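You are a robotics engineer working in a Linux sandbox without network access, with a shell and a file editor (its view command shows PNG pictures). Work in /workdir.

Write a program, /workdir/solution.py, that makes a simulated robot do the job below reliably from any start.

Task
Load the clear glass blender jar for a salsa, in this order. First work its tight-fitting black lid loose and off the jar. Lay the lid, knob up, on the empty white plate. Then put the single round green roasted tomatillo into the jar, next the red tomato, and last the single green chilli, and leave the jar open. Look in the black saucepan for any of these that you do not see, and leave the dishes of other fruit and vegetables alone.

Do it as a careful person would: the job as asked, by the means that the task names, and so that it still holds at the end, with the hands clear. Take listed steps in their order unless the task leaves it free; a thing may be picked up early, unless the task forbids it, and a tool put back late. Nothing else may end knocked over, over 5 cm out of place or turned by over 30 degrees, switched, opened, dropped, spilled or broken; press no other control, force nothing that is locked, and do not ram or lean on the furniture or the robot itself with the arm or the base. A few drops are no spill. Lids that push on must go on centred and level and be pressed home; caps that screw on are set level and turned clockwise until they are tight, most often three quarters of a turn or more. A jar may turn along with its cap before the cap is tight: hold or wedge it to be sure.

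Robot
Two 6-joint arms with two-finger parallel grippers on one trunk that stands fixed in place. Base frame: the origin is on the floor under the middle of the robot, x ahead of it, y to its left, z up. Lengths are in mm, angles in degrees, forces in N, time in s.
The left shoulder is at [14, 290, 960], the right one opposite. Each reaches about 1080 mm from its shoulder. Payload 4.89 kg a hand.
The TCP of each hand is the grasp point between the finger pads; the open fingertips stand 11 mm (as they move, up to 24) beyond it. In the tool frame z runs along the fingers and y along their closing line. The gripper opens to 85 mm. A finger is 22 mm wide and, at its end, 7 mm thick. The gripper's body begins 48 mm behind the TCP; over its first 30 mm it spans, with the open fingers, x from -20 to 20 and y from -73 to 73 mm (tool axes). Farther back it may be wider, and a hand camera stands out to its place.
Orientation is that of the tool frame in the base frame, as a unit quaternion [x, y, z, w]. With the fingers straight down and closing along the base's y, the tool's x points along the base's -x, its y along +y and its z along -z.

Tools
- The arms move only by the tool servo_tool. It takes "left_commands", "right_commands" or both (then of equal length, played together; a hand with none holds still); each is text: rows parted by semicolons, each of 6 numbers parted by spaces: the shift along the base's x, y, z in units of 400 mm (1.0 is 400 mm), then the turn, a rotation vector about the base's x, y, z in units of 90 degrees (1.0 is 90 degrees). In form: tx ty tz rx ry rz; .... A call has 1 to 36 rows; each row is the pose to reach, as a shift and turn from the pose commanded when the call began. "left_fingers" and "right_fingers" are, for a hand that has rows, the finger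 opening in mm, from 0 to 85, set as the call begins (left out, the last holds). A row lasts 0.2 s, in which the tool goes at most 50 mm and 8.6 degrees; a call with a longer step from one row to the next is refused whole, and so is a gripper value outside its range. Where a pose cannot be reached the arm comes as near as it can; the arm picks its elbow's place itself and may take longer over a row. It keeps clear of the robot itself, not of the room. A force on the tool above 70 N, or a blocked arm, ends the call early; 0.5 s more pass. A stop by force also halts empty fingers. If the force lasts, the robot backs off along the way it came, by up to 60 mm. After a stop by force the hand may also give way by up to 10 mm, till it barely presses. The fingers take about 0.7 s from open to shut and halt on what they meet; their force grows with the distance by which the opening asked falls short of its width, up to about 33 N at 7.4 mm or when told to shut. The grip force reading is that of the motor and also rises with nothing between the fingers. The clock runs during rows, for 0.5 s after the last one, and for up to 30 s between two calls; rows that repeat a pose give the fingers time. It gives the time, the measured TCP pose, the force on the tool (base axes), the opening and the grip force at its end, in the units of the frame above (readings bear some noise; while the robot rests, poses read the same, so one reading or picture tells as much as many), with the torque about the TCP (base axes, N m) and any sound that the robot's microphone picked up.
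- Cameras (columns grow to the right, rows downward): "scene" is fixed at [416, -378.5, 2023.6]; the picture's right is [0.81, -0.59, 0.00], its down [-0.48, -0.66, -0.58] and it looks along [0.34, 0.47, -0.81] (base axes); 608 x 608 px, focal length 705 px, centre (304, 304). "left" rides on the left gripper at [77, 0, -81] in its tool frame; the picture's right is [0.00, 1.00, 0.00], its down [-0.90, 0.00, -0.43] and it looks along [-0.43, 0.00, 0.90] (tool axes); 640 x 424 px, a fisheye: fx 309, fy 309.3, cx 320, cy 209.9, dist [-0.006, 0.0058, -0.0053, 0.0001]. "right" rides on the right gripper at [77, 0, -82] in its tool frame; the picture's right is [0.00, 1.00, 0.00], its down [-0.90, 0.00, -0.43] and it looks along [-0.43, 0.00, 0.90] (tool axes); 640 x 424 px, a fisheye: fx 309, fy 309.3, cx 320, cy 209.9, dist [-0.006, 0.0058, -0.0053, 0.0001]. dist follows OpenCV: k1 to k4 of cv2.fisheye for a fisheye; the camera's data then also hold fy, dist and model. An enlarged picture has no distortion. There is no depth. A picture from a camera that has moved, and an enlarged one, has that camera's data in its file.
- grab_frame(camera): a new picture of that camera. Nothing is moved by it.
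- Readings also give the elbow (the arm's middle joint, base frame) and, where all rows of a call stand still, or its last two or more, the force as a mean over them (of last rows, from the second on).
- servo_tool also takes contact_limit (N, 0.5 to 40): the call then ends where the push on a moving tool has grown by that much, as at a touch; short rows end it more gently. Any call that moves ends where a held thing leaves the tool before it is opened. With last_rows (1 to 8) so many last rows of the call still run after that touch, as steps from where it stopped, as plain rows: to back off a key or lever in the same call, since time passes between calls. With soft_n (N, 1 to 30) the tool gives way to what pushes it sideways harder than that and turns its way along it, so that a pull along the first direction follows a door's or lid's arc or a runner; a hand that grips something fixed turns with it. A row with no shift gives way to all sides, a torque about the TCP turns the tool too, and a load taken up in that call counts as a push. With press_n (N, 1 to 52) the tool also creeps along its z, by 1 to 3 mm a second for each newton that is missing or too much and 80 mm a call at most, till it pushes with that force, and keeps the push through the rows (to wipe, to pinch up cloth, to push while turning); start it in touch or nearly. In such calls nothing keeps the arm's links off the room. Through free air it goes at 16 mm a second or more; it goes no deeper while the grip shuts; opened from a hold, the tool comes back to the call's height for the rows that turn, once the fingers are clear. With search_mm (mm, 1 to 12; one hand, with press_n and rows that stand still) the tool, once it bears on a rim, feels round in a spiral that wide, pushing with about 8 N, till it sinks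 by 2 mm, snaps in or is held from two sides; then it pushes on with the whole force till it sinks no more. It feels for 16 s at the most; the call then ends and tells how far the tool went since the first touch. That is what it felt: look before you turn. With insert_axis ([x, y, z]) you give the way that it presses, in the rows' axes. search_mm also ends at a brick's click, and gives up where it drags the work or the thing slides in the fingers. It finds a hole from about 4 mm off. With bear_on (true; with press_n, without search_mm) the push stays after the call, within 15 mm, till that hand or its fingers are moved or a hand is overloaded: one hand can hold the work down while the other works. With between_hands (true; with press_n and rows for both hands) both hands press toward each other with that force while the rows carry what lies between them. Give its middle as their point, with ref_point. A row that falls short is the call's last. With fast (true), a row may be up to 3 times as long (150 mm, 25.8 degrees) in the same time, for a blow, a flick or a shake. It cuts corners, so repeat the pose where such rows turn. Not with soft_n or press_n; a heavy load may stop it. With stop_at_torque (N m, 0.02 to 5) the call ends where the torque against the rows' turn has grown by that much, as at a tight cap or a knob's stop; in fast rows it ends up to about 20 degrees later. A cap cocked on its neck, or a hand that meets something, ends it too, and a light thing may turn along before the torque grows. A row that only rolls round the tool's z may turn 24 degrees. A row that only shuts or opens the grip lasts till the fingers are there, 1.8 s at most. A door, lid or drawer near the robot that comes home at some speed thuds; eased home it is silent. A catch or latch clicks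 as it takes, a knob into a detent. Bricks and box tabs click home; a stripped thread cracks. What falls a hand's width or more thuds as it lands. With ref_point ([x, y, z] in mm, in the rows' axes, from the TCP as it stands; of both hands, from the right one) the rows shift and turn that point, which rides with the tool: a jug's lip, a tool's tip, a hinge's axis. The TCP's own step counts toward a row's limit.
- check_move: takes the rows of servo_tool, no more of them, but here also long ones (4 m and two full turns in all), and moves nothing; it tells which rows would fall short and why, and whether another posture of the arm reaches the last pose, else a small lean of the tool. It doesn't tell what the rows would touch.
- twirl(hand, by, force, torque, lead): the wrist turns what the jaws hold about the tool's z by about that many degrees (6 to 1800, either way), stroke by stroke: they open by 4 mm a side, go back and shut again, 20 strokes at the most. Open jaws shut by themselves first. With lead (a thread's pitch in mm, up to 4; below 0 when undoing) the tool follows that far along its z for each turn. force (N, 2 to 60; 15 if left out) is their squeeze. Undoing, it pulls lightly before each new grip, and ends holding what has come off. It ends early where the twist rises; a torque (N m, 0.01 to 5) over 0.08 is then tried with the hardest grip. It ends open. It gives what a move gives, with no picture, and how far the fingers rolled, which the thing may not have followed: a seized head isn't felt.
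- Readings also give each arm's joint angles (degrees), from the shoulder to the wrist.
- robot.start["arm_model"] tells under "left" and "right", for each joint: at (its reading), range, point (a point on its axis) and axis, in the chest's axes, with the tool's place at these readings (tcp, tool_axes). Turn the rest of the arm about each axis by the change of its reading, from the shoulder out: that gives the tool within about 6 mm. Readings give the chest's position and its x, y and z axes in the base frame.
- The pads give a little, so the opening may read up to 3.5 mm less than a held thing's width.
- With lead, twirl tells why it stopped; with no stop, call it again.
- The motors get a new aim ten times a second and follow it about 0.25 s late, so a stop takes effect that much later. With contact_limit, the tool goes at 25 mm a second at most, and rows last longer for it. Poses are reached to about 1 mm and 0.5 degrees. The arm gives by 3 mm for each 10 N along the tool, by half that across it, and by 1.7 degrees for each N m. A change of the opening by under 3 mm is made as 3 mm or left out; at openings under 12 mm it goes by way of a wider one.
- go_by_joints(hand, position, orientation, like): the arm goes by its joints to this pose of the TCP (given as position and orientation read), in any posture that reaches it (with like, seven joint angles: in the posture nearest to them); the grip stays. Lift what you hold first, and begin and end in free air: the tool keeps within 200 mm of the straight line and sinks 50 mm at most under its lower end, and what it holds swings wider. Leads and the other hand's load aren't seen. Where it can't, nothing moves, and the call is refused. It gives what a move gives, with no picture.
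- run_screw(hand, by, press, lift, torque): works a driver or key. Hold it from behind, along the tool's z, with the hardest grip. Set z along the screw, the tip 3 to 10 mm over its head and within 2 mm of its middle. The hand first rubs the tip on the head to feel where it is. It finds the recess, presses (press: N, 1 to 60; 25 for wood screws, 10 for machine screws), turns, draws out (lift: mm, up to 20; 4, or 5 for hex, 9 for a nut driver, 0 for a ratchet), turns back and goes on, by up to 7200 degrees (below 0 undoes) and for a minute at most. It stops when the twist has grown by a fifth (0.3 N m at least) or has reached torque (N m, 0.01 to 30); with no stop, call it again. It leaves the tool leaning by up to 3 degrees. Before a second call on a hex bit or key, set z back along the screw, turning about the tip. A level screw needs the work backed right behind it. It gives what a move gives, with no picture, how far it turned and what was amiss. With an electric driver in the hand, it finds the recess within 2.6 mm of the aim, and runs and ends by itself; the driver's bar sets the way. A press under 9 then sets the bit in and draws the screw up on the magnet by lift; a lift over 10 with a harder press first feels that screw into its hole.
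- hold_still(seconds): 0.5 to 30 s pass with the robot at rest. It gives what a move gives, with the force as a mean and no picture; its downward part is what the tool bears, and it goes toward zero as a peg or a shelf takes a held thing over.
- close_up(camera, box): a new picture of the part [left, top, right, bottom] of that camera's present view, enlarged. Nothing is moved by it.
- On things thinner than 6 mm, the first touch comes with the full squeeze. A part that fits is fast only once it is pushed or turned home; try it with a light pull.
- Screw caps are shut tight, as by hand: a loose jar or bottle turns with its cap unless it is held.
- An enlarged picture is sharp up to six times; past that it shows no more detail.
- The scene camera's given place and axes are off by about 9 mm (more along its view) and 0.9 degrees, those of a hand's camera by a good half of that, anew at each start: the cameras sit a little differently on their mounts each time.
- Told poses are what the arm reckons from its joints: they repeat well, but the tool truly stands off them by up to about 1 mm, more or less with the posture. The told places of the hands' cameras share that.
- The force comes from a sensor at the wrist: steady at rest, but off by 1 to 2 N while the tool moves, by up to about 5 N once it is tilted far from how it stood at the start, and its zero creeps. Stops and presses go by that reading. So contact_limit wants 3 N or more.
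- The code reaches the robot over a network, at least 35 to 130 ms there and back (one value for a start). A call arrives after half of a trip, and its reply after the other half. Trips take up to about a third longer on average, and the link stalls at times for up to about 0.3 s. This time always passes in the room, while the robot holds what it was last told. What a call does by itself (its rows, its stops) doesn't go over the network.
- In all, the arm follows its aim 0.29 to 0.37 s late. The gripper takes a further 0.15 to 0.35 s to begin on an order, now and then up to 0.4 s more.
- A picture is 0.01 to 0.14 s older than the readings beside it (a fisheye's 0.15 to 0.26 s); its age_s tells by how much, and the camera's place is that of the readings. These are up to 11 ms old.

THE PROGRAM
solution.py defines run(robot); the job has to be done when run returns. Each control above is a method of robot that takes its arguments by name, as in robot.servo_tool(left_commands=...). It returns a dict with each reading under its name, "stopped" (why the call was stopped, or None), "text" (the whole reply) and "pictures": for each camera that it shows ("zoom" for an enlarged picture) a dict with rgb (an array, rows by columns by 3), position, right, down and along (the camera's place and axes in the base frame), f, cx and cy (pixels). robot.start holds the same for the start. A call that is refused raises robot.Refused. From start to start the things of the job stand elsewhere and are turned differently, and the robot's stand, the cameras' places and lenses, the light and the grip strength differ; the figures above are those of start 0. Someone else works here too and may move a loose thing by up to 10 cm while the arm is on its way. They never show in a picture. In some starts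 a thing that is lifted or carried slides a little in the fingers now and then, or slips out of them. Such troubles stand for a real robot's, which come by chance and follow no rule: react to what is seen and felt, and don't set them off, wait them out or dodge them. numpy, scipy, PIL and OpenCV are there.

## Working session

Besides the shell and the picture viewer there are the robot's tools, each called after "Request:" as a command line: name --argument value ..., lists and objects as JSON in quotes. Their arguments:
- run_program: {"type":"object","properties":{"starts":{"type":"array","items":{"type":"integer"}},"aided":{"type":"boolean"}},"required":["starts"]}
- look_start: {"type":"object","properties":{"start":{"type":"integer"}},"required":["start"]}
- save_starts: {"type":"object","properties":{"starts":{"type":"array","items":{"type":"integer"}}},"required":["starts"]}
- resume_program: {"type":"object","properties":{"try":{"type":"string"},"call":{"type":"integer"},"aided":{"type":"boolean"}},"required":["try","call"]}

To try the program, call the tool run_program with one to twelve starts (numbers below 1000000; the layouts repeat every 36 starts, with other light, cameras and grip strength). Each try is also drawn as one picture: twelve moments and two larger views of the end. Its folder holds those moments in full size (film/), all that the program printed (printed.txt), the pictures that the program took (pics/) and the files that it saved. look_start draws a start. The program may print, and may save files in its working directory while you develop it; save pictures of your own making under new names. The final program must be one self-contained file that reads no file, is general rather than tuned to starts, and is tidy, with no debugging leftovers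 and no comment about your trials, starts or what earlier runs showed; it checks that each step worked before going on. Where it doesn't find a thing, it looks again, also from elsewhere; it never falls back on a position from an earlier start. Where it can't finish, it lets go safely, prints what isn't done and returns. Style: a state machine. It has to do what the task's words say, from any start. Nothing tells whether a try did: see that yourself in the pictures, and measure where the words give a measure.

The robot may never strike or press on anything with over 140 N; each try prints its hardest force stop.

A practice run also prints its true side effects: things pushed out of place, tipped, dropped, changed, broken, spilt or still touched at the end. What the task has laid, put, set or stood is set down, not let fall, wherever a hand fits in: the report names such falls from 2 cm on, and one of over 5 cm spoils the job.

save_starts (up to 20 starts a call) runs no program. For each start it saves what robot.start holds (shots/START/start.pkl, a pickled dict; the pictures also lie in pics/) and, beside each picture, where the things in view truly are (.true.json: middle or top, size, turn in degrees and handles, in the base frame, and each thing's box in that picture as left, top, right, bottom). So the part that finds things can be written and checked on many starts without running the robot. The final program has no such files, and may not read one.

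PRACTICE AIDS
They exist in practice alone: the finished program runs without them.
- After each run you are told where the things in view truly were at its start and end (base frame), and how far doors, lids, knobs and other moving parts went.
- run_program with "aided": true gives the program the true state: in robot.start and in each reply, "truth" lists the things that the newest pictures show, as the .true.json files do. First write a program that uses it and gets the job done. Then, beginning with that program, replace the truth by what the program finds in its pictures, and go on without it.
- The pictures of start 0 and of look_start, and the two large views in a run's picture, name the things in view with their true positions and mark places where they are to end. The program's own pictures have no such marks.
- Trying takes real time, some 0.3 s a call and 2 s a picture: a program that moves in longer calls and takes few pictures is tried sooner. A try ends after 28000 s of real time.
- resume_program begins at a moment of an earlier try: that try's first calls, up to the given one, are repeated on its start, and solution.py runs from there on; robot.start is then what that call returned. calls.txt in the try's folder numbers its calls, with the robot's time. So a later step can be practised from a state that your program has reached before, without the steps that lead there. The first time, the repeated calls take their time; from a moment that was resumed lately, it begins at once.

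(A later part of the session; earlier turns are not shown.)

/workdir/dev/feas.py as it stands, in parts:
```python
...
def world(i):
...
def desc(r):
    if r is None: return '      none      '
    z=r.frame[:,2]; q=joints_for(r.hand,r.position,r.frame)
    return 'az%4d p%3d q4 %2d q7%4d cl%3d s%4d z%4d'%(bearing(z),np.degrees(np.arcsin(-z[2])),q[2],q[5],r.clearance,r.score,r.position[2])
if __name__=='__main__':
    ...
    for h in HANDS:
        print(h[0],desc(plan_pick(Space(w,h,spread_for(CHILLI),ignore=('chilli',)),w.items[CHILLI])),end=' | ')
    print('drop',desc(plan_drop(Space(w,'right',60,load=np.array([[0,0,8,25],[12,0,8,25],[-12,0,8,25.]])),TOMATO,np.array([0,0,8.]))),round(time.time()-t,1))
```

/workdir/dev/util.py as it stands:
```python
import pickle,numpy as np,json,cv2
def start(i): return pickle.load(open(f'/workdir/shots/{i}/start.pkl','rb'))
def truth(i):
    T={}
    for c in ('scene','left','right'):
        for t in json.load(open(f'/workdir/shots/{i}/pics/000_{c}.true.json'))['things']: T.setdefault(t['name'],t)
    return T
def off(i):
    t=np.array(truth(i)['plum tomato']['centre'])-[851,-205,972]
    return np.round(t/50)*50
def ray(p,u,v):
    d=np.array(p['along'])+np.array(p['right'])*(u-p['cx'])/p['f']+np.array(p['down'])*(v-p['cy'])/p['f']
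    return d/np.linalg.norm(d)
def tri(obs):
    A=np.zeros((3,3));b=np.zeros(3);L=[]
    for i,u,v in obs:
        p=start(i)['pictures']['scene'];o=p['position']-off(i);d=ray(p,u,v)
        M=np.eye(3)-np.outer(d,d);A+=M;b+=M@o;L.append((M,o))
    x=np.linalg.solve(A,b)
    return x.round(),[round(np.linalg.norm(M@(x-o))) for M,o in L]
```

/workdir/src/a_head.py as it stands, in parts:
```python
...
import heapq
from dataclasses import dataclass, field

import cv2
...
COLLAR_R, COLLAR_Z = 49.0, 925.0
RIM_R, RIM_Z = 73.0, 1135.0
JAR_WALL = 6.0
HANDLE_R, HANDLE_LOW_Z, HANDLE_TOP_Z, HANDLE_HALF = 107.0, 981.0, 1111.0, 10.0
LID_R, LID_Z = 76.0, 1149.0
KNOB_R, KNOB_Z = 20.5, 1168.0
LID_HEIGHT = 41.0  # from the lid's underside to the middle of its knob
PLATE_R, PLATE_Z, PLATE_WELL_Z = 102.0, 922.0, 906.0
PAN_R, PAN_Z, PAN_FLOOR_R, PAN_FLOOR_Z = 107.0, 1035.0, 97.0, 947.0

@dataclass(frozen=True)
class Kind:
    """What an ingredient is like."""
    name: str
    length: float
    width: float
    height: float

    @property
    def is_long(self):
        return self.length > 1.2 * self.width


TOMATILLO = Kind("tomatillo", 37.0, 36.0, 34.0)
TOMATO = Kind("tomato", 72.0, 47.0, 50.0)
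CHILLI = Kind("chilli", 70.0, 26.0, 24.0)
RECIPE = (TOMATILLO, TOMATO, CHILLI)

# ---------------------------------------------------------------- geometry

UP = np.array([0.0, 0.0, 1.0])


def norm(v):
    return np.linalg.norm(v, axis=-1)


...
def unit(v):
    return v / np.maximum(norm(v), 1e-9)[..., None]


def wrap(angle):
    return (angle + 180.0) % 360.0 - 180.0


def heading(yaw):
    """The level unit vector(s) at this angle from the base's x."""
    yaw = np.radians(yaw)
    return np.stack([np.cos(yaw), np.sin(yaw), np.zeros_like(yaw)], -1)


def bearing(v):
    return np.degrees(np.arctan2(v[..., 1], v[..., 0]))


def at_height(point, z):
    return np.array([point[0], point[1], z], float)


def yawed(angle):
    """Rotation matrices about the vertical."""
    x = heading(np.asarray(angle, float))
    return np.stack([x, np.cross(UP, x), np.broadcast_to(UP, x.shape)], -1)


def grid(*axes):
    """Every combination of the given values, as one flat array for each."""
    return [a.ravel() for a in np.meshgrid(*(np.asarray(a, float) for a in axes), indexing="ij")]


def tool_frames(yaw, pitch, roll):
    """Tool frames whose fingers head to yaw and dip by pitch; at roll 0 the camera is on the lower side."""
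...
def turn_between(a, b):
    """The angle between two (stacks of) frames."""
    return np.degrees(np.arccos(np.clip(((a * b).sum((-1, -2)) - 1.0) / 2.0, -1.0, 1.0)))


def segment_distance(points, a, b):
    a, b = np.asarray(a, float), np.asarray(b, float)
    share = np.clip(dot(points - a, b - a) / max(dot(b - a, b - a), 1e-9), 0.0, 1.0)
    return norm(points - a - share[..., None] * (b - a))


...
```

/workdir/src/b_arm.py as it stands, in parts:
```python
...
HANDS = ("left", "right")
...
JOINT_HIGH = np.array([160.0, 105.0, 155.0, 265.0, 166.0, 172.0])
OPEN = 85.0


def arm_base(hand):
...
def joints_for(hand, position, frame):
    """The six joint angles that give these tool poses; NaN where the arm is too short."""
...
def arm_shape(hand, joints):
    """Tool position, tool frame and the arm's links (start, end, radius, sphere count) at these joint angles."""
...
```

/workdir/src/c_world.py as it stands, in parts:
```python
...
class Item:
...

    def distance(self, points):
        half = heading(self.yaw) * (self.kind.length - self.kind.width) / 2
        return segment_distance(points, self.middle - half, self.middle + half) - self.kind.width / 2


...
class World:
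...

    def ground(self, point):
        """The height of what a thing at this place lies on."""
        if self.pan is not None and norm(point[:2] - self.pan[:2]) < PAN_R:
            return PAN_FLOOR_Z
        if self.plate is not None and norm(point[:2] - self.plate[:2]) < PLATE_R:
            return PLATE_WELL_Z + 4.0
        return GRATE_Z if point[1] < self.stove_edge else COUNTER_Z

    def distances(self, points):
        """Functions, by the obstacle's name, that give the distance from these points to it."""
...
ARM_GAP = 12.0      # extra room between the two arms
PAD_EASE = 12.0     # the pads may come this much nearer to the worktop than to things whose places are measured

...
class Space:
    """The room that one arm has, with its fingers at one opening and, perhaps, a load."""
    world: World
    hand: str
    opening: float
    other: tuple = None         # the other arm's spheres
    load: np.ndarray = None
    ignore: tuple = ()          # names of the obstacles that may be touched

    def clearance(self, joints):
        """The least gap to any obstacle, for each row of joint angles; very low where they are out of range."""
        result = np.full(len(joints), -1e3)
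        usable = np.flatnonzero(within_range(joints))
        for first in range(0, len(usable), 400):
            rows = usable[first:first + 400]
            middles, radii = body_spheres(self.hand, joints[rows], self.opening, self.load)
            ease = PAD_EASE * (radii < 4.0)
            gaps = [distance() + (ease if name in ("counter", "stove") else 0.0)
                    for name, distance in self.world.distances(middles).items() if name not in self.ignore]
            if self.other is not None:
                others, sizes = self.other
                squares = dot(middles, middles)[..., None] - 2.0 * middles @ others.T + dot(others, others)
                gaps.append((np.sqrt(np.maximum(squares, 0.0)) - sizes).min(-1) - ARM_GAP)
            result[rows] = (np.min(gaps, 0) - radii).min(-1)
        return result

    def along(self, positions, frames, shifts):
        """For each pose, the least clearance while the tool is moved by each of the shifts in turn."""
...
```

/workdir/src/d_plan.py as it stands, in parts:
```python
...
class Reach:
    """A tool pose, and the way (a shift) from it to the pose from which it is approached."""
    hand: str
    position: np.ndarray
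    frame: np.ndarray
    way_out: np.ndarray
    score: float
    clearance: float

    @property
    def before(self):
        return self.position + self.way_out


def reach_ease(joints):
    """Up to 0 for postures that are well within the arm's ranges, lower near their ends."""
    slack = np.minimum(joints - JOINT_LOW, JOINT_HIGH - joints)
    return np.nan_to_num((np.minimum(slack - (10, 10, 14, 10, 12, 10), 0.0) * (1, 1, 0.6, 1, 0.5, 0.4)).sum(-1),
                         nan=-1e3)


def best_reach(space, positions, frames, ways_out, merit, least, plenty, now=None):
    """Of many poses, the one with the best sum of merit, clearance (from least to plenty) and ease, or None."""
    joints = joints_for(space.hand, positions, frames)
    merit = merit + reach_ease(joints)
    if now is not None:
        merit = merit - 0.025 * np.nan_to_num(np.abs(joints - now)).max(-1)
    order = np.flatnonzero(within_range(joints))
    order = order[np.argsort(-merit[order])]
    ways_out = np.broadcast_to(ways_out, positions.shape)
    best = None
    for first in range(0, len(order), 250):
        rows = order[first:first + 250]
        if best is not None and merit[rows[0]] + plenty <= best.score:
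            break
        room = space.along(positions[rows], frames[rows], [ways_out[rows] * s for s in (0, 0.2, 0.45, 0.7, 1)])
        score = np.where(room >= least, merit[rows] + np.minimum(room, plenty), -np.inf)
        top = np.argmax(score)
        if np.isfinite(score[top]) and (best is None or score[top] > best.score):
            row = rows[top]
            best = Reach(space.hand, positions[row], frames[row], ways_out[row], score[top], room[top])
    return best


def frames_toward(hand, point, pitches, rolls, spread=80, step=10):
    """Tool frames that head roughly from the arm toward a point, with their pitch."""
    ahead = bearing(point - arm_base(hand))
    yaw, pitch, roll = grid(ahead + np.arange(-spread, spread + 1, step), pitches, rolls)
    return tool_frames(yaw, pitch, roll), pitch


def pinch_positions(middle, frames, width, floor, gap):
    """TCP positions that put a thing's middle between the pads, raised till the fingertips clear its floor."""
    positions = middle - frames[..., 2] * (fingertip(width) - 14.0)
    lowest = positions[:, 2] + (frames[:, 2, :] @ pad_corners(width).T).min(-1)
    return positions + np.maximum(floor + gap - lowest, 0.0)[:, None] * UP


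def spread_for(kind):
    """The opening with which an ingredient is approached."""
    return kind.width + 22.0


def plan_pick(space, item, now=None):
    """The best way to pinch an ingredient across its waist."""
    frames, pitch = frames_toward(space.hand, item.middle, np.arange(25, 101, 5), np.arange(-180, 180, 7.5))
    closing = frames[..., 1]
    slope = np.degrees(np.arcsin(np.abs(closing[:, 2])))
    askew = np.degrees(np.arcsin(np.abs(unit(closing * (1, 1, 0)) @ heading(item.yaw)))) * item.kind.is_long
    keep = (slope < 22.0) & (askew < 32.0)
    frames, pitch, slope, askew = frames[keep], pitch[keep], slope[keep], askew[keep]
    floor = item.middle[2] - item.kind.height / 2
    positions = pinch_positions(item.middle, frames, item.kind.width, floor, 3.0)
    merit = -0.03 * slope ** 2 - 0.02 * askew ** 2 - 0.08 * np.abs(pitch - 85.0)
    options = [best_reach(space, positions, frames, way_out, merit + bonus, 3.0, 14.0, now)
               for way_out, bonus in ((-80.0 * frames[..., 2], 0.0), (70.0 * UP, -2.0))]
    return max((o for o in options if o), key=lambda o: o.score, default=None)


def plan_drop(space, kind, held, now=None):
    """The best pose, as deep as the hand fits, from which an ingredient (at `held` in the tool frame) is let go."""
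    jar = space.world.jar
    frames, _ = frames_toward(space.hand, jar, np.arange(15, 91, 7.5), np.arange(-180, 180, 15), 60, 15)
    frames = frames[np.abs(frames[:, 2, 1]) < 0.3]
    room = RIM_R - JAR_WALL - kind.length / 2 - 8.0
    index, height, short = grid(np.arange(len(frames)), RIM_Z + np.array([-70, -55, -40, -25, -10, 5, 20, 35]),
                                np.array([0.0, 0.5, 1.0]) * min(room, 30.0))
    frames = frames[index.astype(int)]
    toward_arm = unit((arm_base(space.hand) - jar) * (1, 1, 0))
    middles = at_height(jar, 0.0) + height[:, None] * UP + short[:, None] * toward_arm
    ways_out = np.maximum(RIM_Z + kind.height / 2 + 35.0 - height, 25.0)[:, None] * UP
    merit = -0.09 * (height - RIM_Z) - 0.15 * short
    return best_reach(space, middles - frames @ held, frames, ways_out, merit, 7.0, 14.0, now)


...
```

```bash
cd /workdir && python - <<'E'
s=open('src/a_head.py').read()
s=s.replace('from dataclasses import dataclass, field\n','from collections import Counter\nfrom dataclasses import dataclass, field, replace\nfrom enum import Enum\n')
s=s.replace('PLATE_R, PLATE_Z, PLATE_WELL_Z = 102.0, 922.0, 906.0','PLATE_R, PLATE_Z, PLATE_WELL_Z = 102.0, 922.0, 904.0')
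open('src/a_head.py','w').write(s)
s=open('src/c_world.py').read()
s=s.replace("    ignore: tuple = ()          # names of the obstacles that may be touched\n","    allow: dict = field(default_factory=dict)  # by an obstacle's name, how much nearer it may be approached\n")
s=s.replace('''            gaps = [distance() + (ease if name in ("counter", "stove") else 0.0)
                    for name, distance in self.world.distances(middles).items() if name not in self.ignore]
''','''            gaps = [distance() + self.allow.get(name, 0.0) + (ease if name in ("counter", "stove") else 0.0)
                    for name, distance in self.world.distances(middles).items() if self.allow.get(name) != TOUCH]
''')
s=s.replace('''PAD_EASE = 12.0 ''','''TOUCH = np.inf      # the allowance for an obstacle that may be touched
PAD_EASE = 12.0 ''')
s=s.replace('''    def clearance(self, joints):''','''    def allowing(self, **allow):
        return replace(self, allow={**self.allow, **allow})

    def clearance(self, joints):''')
s=s.replace('''    def distance(self, points):
        half = heading(self.yaw) * (self.kind.length - self.kind.width) / 2
        return segment_distance(points, self.middle - half, self.middle + half) - self.kind.width / 2
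''','''    def core(self):
        half = heading(self.yaw) * (self.kind.length - self.kind.width) / 2
        return self.middle - half, self.middle + half

    def distance(self, points):
        return segment_distance(points, *self.core()) - self.kind.width / 2

    def spheres(self):
        return np.c_[np.linspace(*self.core(), 3), np.full(3, self.kind.width / 2)]


def lid_spheres(knob):
    rings = [knob + radius * heading(np.arange(0.0, 360.0, step)) - 29.0 * UP for radius, step in ((66, 18), (35, 60))]
    return np.c_[np.vstack(rings), np.full(26, 12.0)]
''')
s=s.replace('''    def ground(self, point):''','''    @property
    def lid_is_laid(self):
        return (self.knob is not None and not self.lid_is_on
                and norm(self.knob[:2] - self.plate[:2]) < PLATE_R - LID_R)

    @property
    def counter_front(self):
        """The counter reaches at least this near, since the plate and the jar stand on it."""
        return min(self.plate[0] - PLATE_R, self.jar[0] - COLLAR_R)

    def without(self, kind):
        return replace(self, items={k: item for k, item in self.items.items() if k != kind})

    def gap(self, points, *but):
        """The distance from points to the nearest thing, leaving out those named."""
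        return np.min([distance() for name, distance in self.distances(points).items() if name not in but], 0)

    def ground(self, point):''')
open('src/c_world.py','w').write(s)

s=open('src/d_plan.py').read()
a=s.index('def spread_for'); b=s.index('def plan_drop')
s=s[:a]+'''def spread_for(kind):
    """The opening with which an ingredient is approached."""
    return max(kind.width + 23.0, 56.0)


def plan_pick(space, item, now=None):
    """The best way to pinch an ingredient across its waist."""
    kind = item.kind
    space = replace(space, opening=spread_for(kind)).allowing(**{kind.name: 6.0})
    frames, pitch = frames_toward(space.hand, item.middle, np.arange(25, 101, 5), np.arange(-180, 180, 5), 90, 7.5)
    closing = frames[..., 1]
    slope = np.degrees(np.arcsin(np.abs(closing[:, 2])))
    askew = np.degrees(np.arcsin(np.abs(unit(closing * (1, 1, 0)) @ heading(item.yaw)))) * kind.is_long
    keep = (slope < 0.55 * kind.height) & (askew < 42.0)
    frames, pitch, slope, askew = frames[keep], pitch[keep], slope[keep], askew[keep]
    positions = pinch_positions(item.middle, frames, kind.width, item.middle[2] - kind.height / 2, 3.0)
    merit = -0.04 * slope ** 2 - 0.015 * askew ** 2 - 0.08 * np.abs(pitch - 85.0)
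    options = []
    for way_out, bonus in ((-90.0 * frames[..., 2], 0.0), (75.0 * UP, -3.0)):
        hidden = is_hidden(space.world, positions + way_out + frames @ CAMERA_PLACE, item.middle)
        options.append(best_reach(space, positions, frames, way_out, merit + bonus - 8.0 * hidden, 3.0, 14.0, now))
    return max((o for o in options if o), key=lambda o: o.score, default=None)


def is_hidden(world, cameras, point):
    """Whether the pan's wall stands between each camera and the point."""
    if world.pan is None:
        return np.zeros(len(cameras), bool)
    sight = point + np.linspace(0.12, 0.8, 18)[:, None, None] * (cameras - point)
    return world.distances(sight)["pan"]().min(0) < 14.0


'''+s[b:]
s=s.replace('''    return best_reach(space, middles - frames @ held, frames, ways_out, merit, 7.0, 14.0, now)
''','''    space = replace(space, opening=kind.width + RELEASE_GAP)
    return best_reach(space, middles - frames @ held, frames, ways_out, merit, 7.0, 14.0, now)


def plan_put(space, spots, merit, held, frame, now=None):
    """The best pose that brings the point `held` of the tool to one of the spots, tilted as in the given frame."""
    spot, turn = grid(np.arange(len(spots)), ROUND[::2])
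    spot, frames = spot.astype(int), yawed(turn) @ frame
    return best_reach(space, spots[spot] - frames @ held, frames, 60.0 * UP, merit[spot], 2.0, 14.0, now)


@dataclass
class Grips:
    """A few ways to grip something that stands round an upright axis, each at all the bearings in ROUND."""
    positions: np.ndarray
    frames: np.ndarray
    ways_out: np.ndarray
    merit: np.ndarray

    @classmethod
    def about(cls, axis, positions, frames, ways_out, merit):
        turns = yawed(ROUND)
        return cls(axis + np.einsum("aij,kj->kai", turns, positions - axis), turns @ frames[:, None],
                   np.einsum("aij,kj->kai", turns, ways_out), merit[:, None] + 0.0 * ROUND)

    def rate(self, space, shifts=(0.0,)):
        """Clearance and ease of each grip and of its way in, the least over the given shifts."""
        positions, frames, ways = (a.reshape(-1, *a.shape[2:]) for a in (self.positions, self.frames, self.ways_out))
        room = np.min([space.along(positions + shift, frames, [ways * s for s in (0, 0.3, 0.65, 1)])
                       for shift in shifts], 0)
        ease = np.min([reach_ease(joints_for(space.hand, positions + shift + ways * s, frames))
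                       for shift in shifts for s in (0, 1)], 0)
        return room.reshape(self.merit.shape), ease.reshape(self.merit.shape)

    def scores(self, room, ease):
        return np.where(room >= 5.0, self.merit + np.minimum(room, 14.0) + ease, -np.inf)

    def best(self, hand, scores, now=None):
        if now is not None:
            scores = scores - 0.025 * np.nan_to_num(np.abs(joints_for(hand, self.positions, self.frames) - now)).max(-1)
        top = np.unravel_index(np.argmax(scores), scores.shape)
        if not np.isfinite(scores[top]):
            return None
        return Reach(hand, self.positions[top], self.frames[top], self.ways_out[top], scores[top])


def knob_grips(knob):
    pitch, roll = grid([30, 40, 50, 60, 70, 80, 90], [0, 180])
    frames = tool_frames(0.0, pitch, roll)
    positions = pinch_positions(knob, frames, 2 * KNOB_R, knob[2] - KNOB_Z + LID_Z, 5.0)
    return Grips.about(knob, positions, frames, -85.0 * frames[..., 2], -0.12 * (90.0 - pitch))


def handle_grips(jar):
    """Grips on the handle's upright bar; the second index is the handle's bearing."""
    askew, pitch, roll = grid([-12, 0, 12], [8, 18, 30, 42], [0, 180])
    frames = tool_frames(180.0 + askew, pitch, roll)
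    bar = at_height(jar + HANDLE_R * heading(0.0), (HANDLE_LOW_Z + HANDLE_TOP_Z) / 2 + 5.0)
    merit = -0.3 * np.abs(askew) - 0.1 * np.abs(pitch - 18.0)
    return Grips.about(jar, bar - 6.0 * frames[..., 2], frames, -90.0 * frames[..., 2], merit)


def rim_grips(jar):
    """Grips with one finger inside the jar's wall and one outside it."""
    yaw, pitch, roll = grid([-90, 90], [40, 50, 62, 75, 90], [0, 180])
    frames = Rotation.from_euler("y", WALL_LEAN, degrees=True).as_matrix() @ tool_frames(yaw, pitch, roll)
    wall = at_height(jar + (RIM_R - 4.0) * heading(0.0), RIM_Z - 14.0)
    ways_out = np.tile(60.0 * UP, (len(frames), 1)) - 15.0 * frames[..., 2]
    return Grips.about(jar, wall - 10.0 * frames[..., 2], frames, ways_out, -0.15 * (90.0 - pitch))


def plan_stroke(space, grips, wanted, now=None):
    """A grip from which the jar can be turned as far as may be toward the wanted angle: (reach, angle) or None."""
    sense, step = int(np.sign(wanted)), ROUND[1]
    at_start = grips.scores(*grips.rate(space))
    on_the_way = grips.scores(*grips.rate(space.allowing(handle=TOUCH)))
    joints = joints_for(space.hand, grips.positions, grips.frames)
    on_the_way[~(np.abs(joints - np.roll(joints, sense, 1)).max(-1) < 25.0)] = -np.inf
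    best, worst = None, at_start
    for count in range(1, int(np.ceil(abs(wanted) / step)) + 1):
        worst = np.minimum(worst, np.roll(on_the_way, -sense * count, 1))
        angle = min(count * step, abs(wanted))
        reach = grips.best(space.hand, worst + 0.6 * angle + 8.0 * (angle == abs(wanted)), now)
        if reach is not None and (best is None or reach.score > best[0].score):
            best = reach, sense * angle
    return best
''')
s=s.replace('''    score: float
    clearance: float
''','''    score: float
''').replace("score[top], room[top])","score[top])")
s=s.replace('''@dataclass
class Reach:''','''ROUND = np.arange(0.0, 360.0, 5.0)
RELEASE_GAP = 14.0


@dataclass
class Reach:''')
open('src/d_plan.py','w').write(s)
s=open('src/a_head.py').read()
s=s.replace("JAR_WALL = 6.0","JAR_WALL, WALL_LEAN = 6.0, 5.5")
open('src/a_head.py','w').write(s)
s=open('src/b_arm.py').read()
s=s.replace("OPEN = 85.0\n","OPEN = 85.0\nCAMERA_PLACE = np.array([77.0, 0.0, -81.0])\n")
open('src/b_arm.py','w').write(s)
E
cat > src/f_drive.py <<'E'
# ---------------------------------------------------------------- moving the robot

class Trouble(Exception):
    """A step did not work."""


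class Driver:
    """The robot's controls, in absolute poses, and its newest readings."""
    MAX_ROWS = 36

    def __init__(self, robot):
        self.robot = robot
        self.readings = dict(robot.start)
        self.asked = {hand: OPEN for hand in HANDS}

    def pose(self, hand):
        frame = Rotation.from_quat(self.readings[hand + "_orientation"]).as_matrix()
        return np.array(self.readings[hand + "_position"], float), frame

    def joints(self, hand):
        return np.array(self.readings[hand + "_joint angles"], float)[[0, 1, 3, 4, 5, 6]]

    def opening(self, hand):
        return self.readings[hand + "_opening"]

    def grip_force(self, hand):
        return self.readings[hand + "_grip_force"]

    def load(self, hand):
        """The downward force on the hand at rest."""
        self.readings.update(self.robot.hold_still(seconds=0.5))
        return -self.readings.get(hand + "_mean force", self.readings[hand + "_wrist_force"])[2]

    def servo(self, hand, rows, fingers=None, **options):
        """One call of servo_tool. Tells whether it was stopped."""
        options[hand + "_commands"] = ";".join(" ".join(f"{v:.5f}" for v in row) for row in rows)
        if fingers is not None:
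            options[hand + "_fingers"] = self.asked[hand] = float(np.clip(fingers, 0.0, OPEN))
        try:
            self.readings.update(self.robot.servo_tool(**options))
        except self.robot.Refused as refusal:
            raise Trouble(f"a move was refused: {refusal}") from refusal
        return bool(self.readings["stopped"])

    def fingers(self, hand, opening):
        for _ in range(2):
            if not self.servo(hand, np.zeros((1, 6)), opening):
                break

    def follow(self, hand, positions, frames, step=42.0, turn=7.0, fingers=None, **options):
        """Go along closely spaced poses, at most `step` and `turn` a row. Tells whether the end was reached."""
        joints = np.nan_to_num(joints_for(hand, positions, frames))
        rows = np.max([norm(np.diff(positions, axis=0)) / step, turn_between(frames[1:], frames[:-1]) / turn,
                       np.abs(wrap(np.diff(joints, axis=0))).max(-1).clip(0.0, 4.0) / 9.0], 0)
        progress = np.r_[0.0, np.cumsum(rows)]
        marks = np.r_[np.arange(progress[-1] - 0.45, 0.0, -1.0)[::-1], progress[-1], progress[-1]]
        picks = list(np.searchsorted(progress, marks).clip(0, len(progress) - 1))
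        while picks:
            position, frame = self.pose(hand)
            turned = np.maximum.accumulate(turn_between(frames[picks], frame))
            count = int(np.clip((turned < 160.0).sum(), 1, self.MAX_ROWS - 2))
            part, picks = picks[:count], picks[count:]
            part += part[-1:] * (2 if picks else 0)
            turns = Rotation.from_matrix(frames[part] @ frame.T).as_rotvec(degrees=True)
            stopped = self.servo(hand, np.c_[(positions[part] - position) / 400.0, turns / 90.0], fingers, **options)
            fingers = None
            position, frame = self.pose(hand)
            if stopped or norm(position - positions[part[-1]]) > 7.0 or turn_between(frame, frames[part[-1]]) > 3.0:
                return False
        return True

    def line(self, hand, position, frame=None, **options):
        start, start_frame = self.pose(hand)
        turn = Rotation.from_matrix((start_frame if frame is None else frame) @ start_frame.T).as_rotvec()
        share = np.linspace(0.0, 1.0, 200)[:, None]
        return self.follow(hand, start + share * (position - start),
                           Rotation.from_rotvec(share * turn).as_matrix() @ start_frame, **options)

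    def shift(self, hand, by, **options):
        return self.line(hand, self.pose(hand)[0] + by, **options)

    def arc(self, hand, axis, angle, **options):
        start, frame = self.pose(hand)
        turns = yawed(np.linspace(0.0, angle, 400))
        return self.follow(hand, axis + turns @ (start - axis), turns @ frame, **options)

    def travel(self, hand, way, **options):
        """Go through joint angles."""
        joints = np.vstack([np.linspace(a, b, 400) for a, b in zip(way, way[1:])])
        positions, frames, _ = arm_shape(hand, joints)
        return self.follow(hand, positions, frames, **options)


E
python - <<'E'
s=open('/workdir/dev/feas.py').read()
s=s.replace("ignore=('chilli',)","allow={}").replace("r.clearance","0")
open('/workdir/dev/feas.py','w').write(s)
E
python dev/feas.py | cut -c1-150
```

```text
0 chilli l az  -2 p 85 q4 33 q7  -6 cl  0 s  13 z 927 | r       none       | drop       none       0.3
1 chilli l az -85 p 29 q4 61 q7 108 cl  0 s   6 z 925 | r az  81 p 65 q4 34 q7  95 cl  0 s   8 z 931 | drop az  -4 p 59 q4 46 q7  37 cl  0 s  14 z1131
2 chilli l az -14 p 79 q4 31 q7 -21 cl  0 s  13 z 927 | r       none       | drop az  54 p 67 q4 44 q7 -25 cl  0 s  14 z1132 0.8
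3 chilli l       none       | r       none       | drop az  36 p 14 q4 31 q7 162 cl  0 s   8 z1172 0.2
4 chilli l az  26 p 75 q4 29 q7-105 cl  0 s   5 z 931 | r       none       | drop az  42 p 22 q4 28 q7  -3 cl  0 s   7 z1158 0.2
5 chilli l az   3 p 85 q4 60 q7   5 cl  0 s  13 z 926 | r       none       | drop az  48 p 59 q4 38 q7 156 cl  0 s  14 z1131 0.6
6 chilli l az -43 p 79 q4 31 q7 -97 cl  0 s  11 z 929 | r       none       | drop       none       0.2
7 chilli l az -12 p 79 q4 33 q7  -3 cl  0 s  13 z 927 | r       none       | drop az -24 p 59 q4 55 q7-125 cl  0 s  14 z1131 1.4
8 chilli l az  44 p 85 q4 49 q7  36 cl  0 s  13 z 926 | r       none       | drop az  66 p 37 q4 45 q7 146 cl  0 s  13 z1144 0.5
9 chilli l az -81 p 85 q4 36 q7 -95 cl  0 s  13 z 927 | r       none       | drop az  48 p 37 q4 41 q7 161 cl  0 s  13 z1144 0.4
10 chilli l az -67 p 29 q4 22 q7 124 cl  0 s -12 z 926 | r       none       | drop az   6 p 59 q4 39 q7-158 cl  0 s  14 z1131 0.5
11 chilli l az -35 p 39 q4 47 q7 -10 cl  0 s -25 z 929 | r       none       | drop az  52 p 37 q4 39 q7 161 cl  0 s  13 z1144 0.4
12 chilli l az -58 p 79 q4 32 q7 -93 cl  0 s  12 z 929 | r       none       | drop az  15 p 37 q4 38 q7   5 cl  0 s  13 z1144 0.4
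13 chilli l az -48 p 85 q4 33 q7 -75 cl  0 s  13 z 927 | r       none       | drop az  17 p 52 q4 34 q7  -8 cl  0 s  13 z1146 0.6
14 chilli l az -52 p 79 q4 30 q7  92 cl  0 s  11 z 929 | r       none       | drop az  52 p 59 q4 53 q7 155 cl  0 s  14 z1131 0.9
15 chilli l az  68 p 85 q4 62 q7  66 cl  0 s  13 z 926 | r       none       | drop az -28 p 59 q4 41 q7  54 cl  0 s  14 z1131 1.1
16 chilli l az  10 p 79 q4 32 q7   9 cl  0 s  13 z 927 | r       none       | drop az  27 p 52 q4 37 q7  -7 cl  0 s  13 z1146 0.6
17 chilli l az -27 p 45 q4 37 q7  -9 cl  0 s  -1 z 929 | r       none       | drop az  25 p 59 q4 38 q7   6 cl  0 s  14 z1131 0.5
18 chilli l az   0 p 65 q4 38 q7   7 cl  0 s  12 z 928 | r       none       | drop az -13 p 59 q4 40 q7-142 cl  0 s  14 z1131 0.8
19 chilli l az -21 p 79 q4 40 q7  -3 cl  0 s  13 z 927 | r       none       | drop az -12 p 75 q4 49 q7  52 cl  0 s  14 z1132 1.7
20 chilli l az -33 p 59 q4 40 q7 -30 cl  0 s   4 z 928 | r       none       | drop az  17 p 59 q4 41 q7   6 cl  0 s  14 z1131 0.9
21 chilli l az  58 p 39 q4 30 q7-128 cl  0 s   0 z 928 | r       none       | drop az  67 p 59 q4 39 q7 -40 cl  0 s  14 z1131 0.6
22 chilli l az -52 p 35 q4 51 q7 154 cl  0 s -20 z 928 | r       none       | drop az  42 p 37 q4 57 q7  -6 cl  0 s  13 z1144 0.7
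23 chilli l az -79 p 85 q4 77 q7  95 cl  0 s  13 z 927 | r az  59 p 39 q4 54 q7 151 cl  0 s  -9 z 928 | drop az  15 p 59 q4 46 q7   6 cl  0 s  14 z113
24 chilli l az  16 p 85 q4 85 q7  19 cl  0 s  13 z 926 | r az  15 p 65 q4 32 q7  22 cl  0 s  12 z 928 | drop az  29 p 52 q4 41 q7  -7 cl  0 s  13 z114
25 chilli l az -54 p 85 q4 52 q7 119 cl  0 s  13 z 927 | r       none       | drop az  64 p 82 q4 39 q7 -86 cl  0 s  14 z1132 1.5
26 chilli l az -56 p 35 q4 30 q7 101 cl  0 s   0 z 926 | r       none       | drop az  31 p 14 q4 33 q7 162 cl  0 s  10 z1172 0.4
27 chilli l az -69 p 29 q4 41 q7 143 cl  0 s  -6 z 926 | r az  10 p 59 q4 27 q7-147 cl  0 s -15 z 932 | drop az  50 p 59 q4 43 q7 -24 cl  0 s  14 z113
28 chilli l az -36 p 65 q4 49 q7 -32 cl  0 s  12 z 928 | r       none       | drop az  -5 p 59 q4 43 q7-158 cl  0 s  14 z1131 0.7
29 chilli l az -39 p 50 q4 31 q7 -20 cl  0 s  11 z 927 | r       none       | drop az -18 p 67 q4 48 q7  37 cl  0 s  14 z1132 1.3
30 chilli l az -80 p 29 q4 30 q7 102 cl  0 s   3 z 925 | r       none       | drop az  21 p 59 q4 43 q7   6 cl  0 s  14 z1131 0.6
31 chilli l az  26 p 85 q4 40 q7-150 cl  0 s  13 z 926 | r       none       | drop az  30 p 45 q4 37 q7  -6 cl  0 s  13 z1145 0.5
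32 chilli l az  -5 p 85 q4 33 q7 -13 cl  0 s  13 z 927 | r       none       | drop az  53 p 59 q4 46 q7 -24 cl  0 s  14 z1131 0.7
33 chilli l az -22 p 70 q4 35 q7 -19 cl  0 s  12 z 928 | r       none       | drop az  75 p 37 q4 38 q7 -51 cl  0 s  13 z1144 0.6
34 chilli l az -25 p 45 q4 31 q7 160 cl  0 s  10 z 926 | r       none       | drop az  60 p 37 q4 44 q7 -33 cl  0 s  13 z1144 0.5
35 chilli l az -44 p 79 q4 31 q7  87 cl  0 s  11 z 929 | r       none       | drop az  29 p 22 q4 33 q7  -3 cl  0 s   8 z1158 0.4
```

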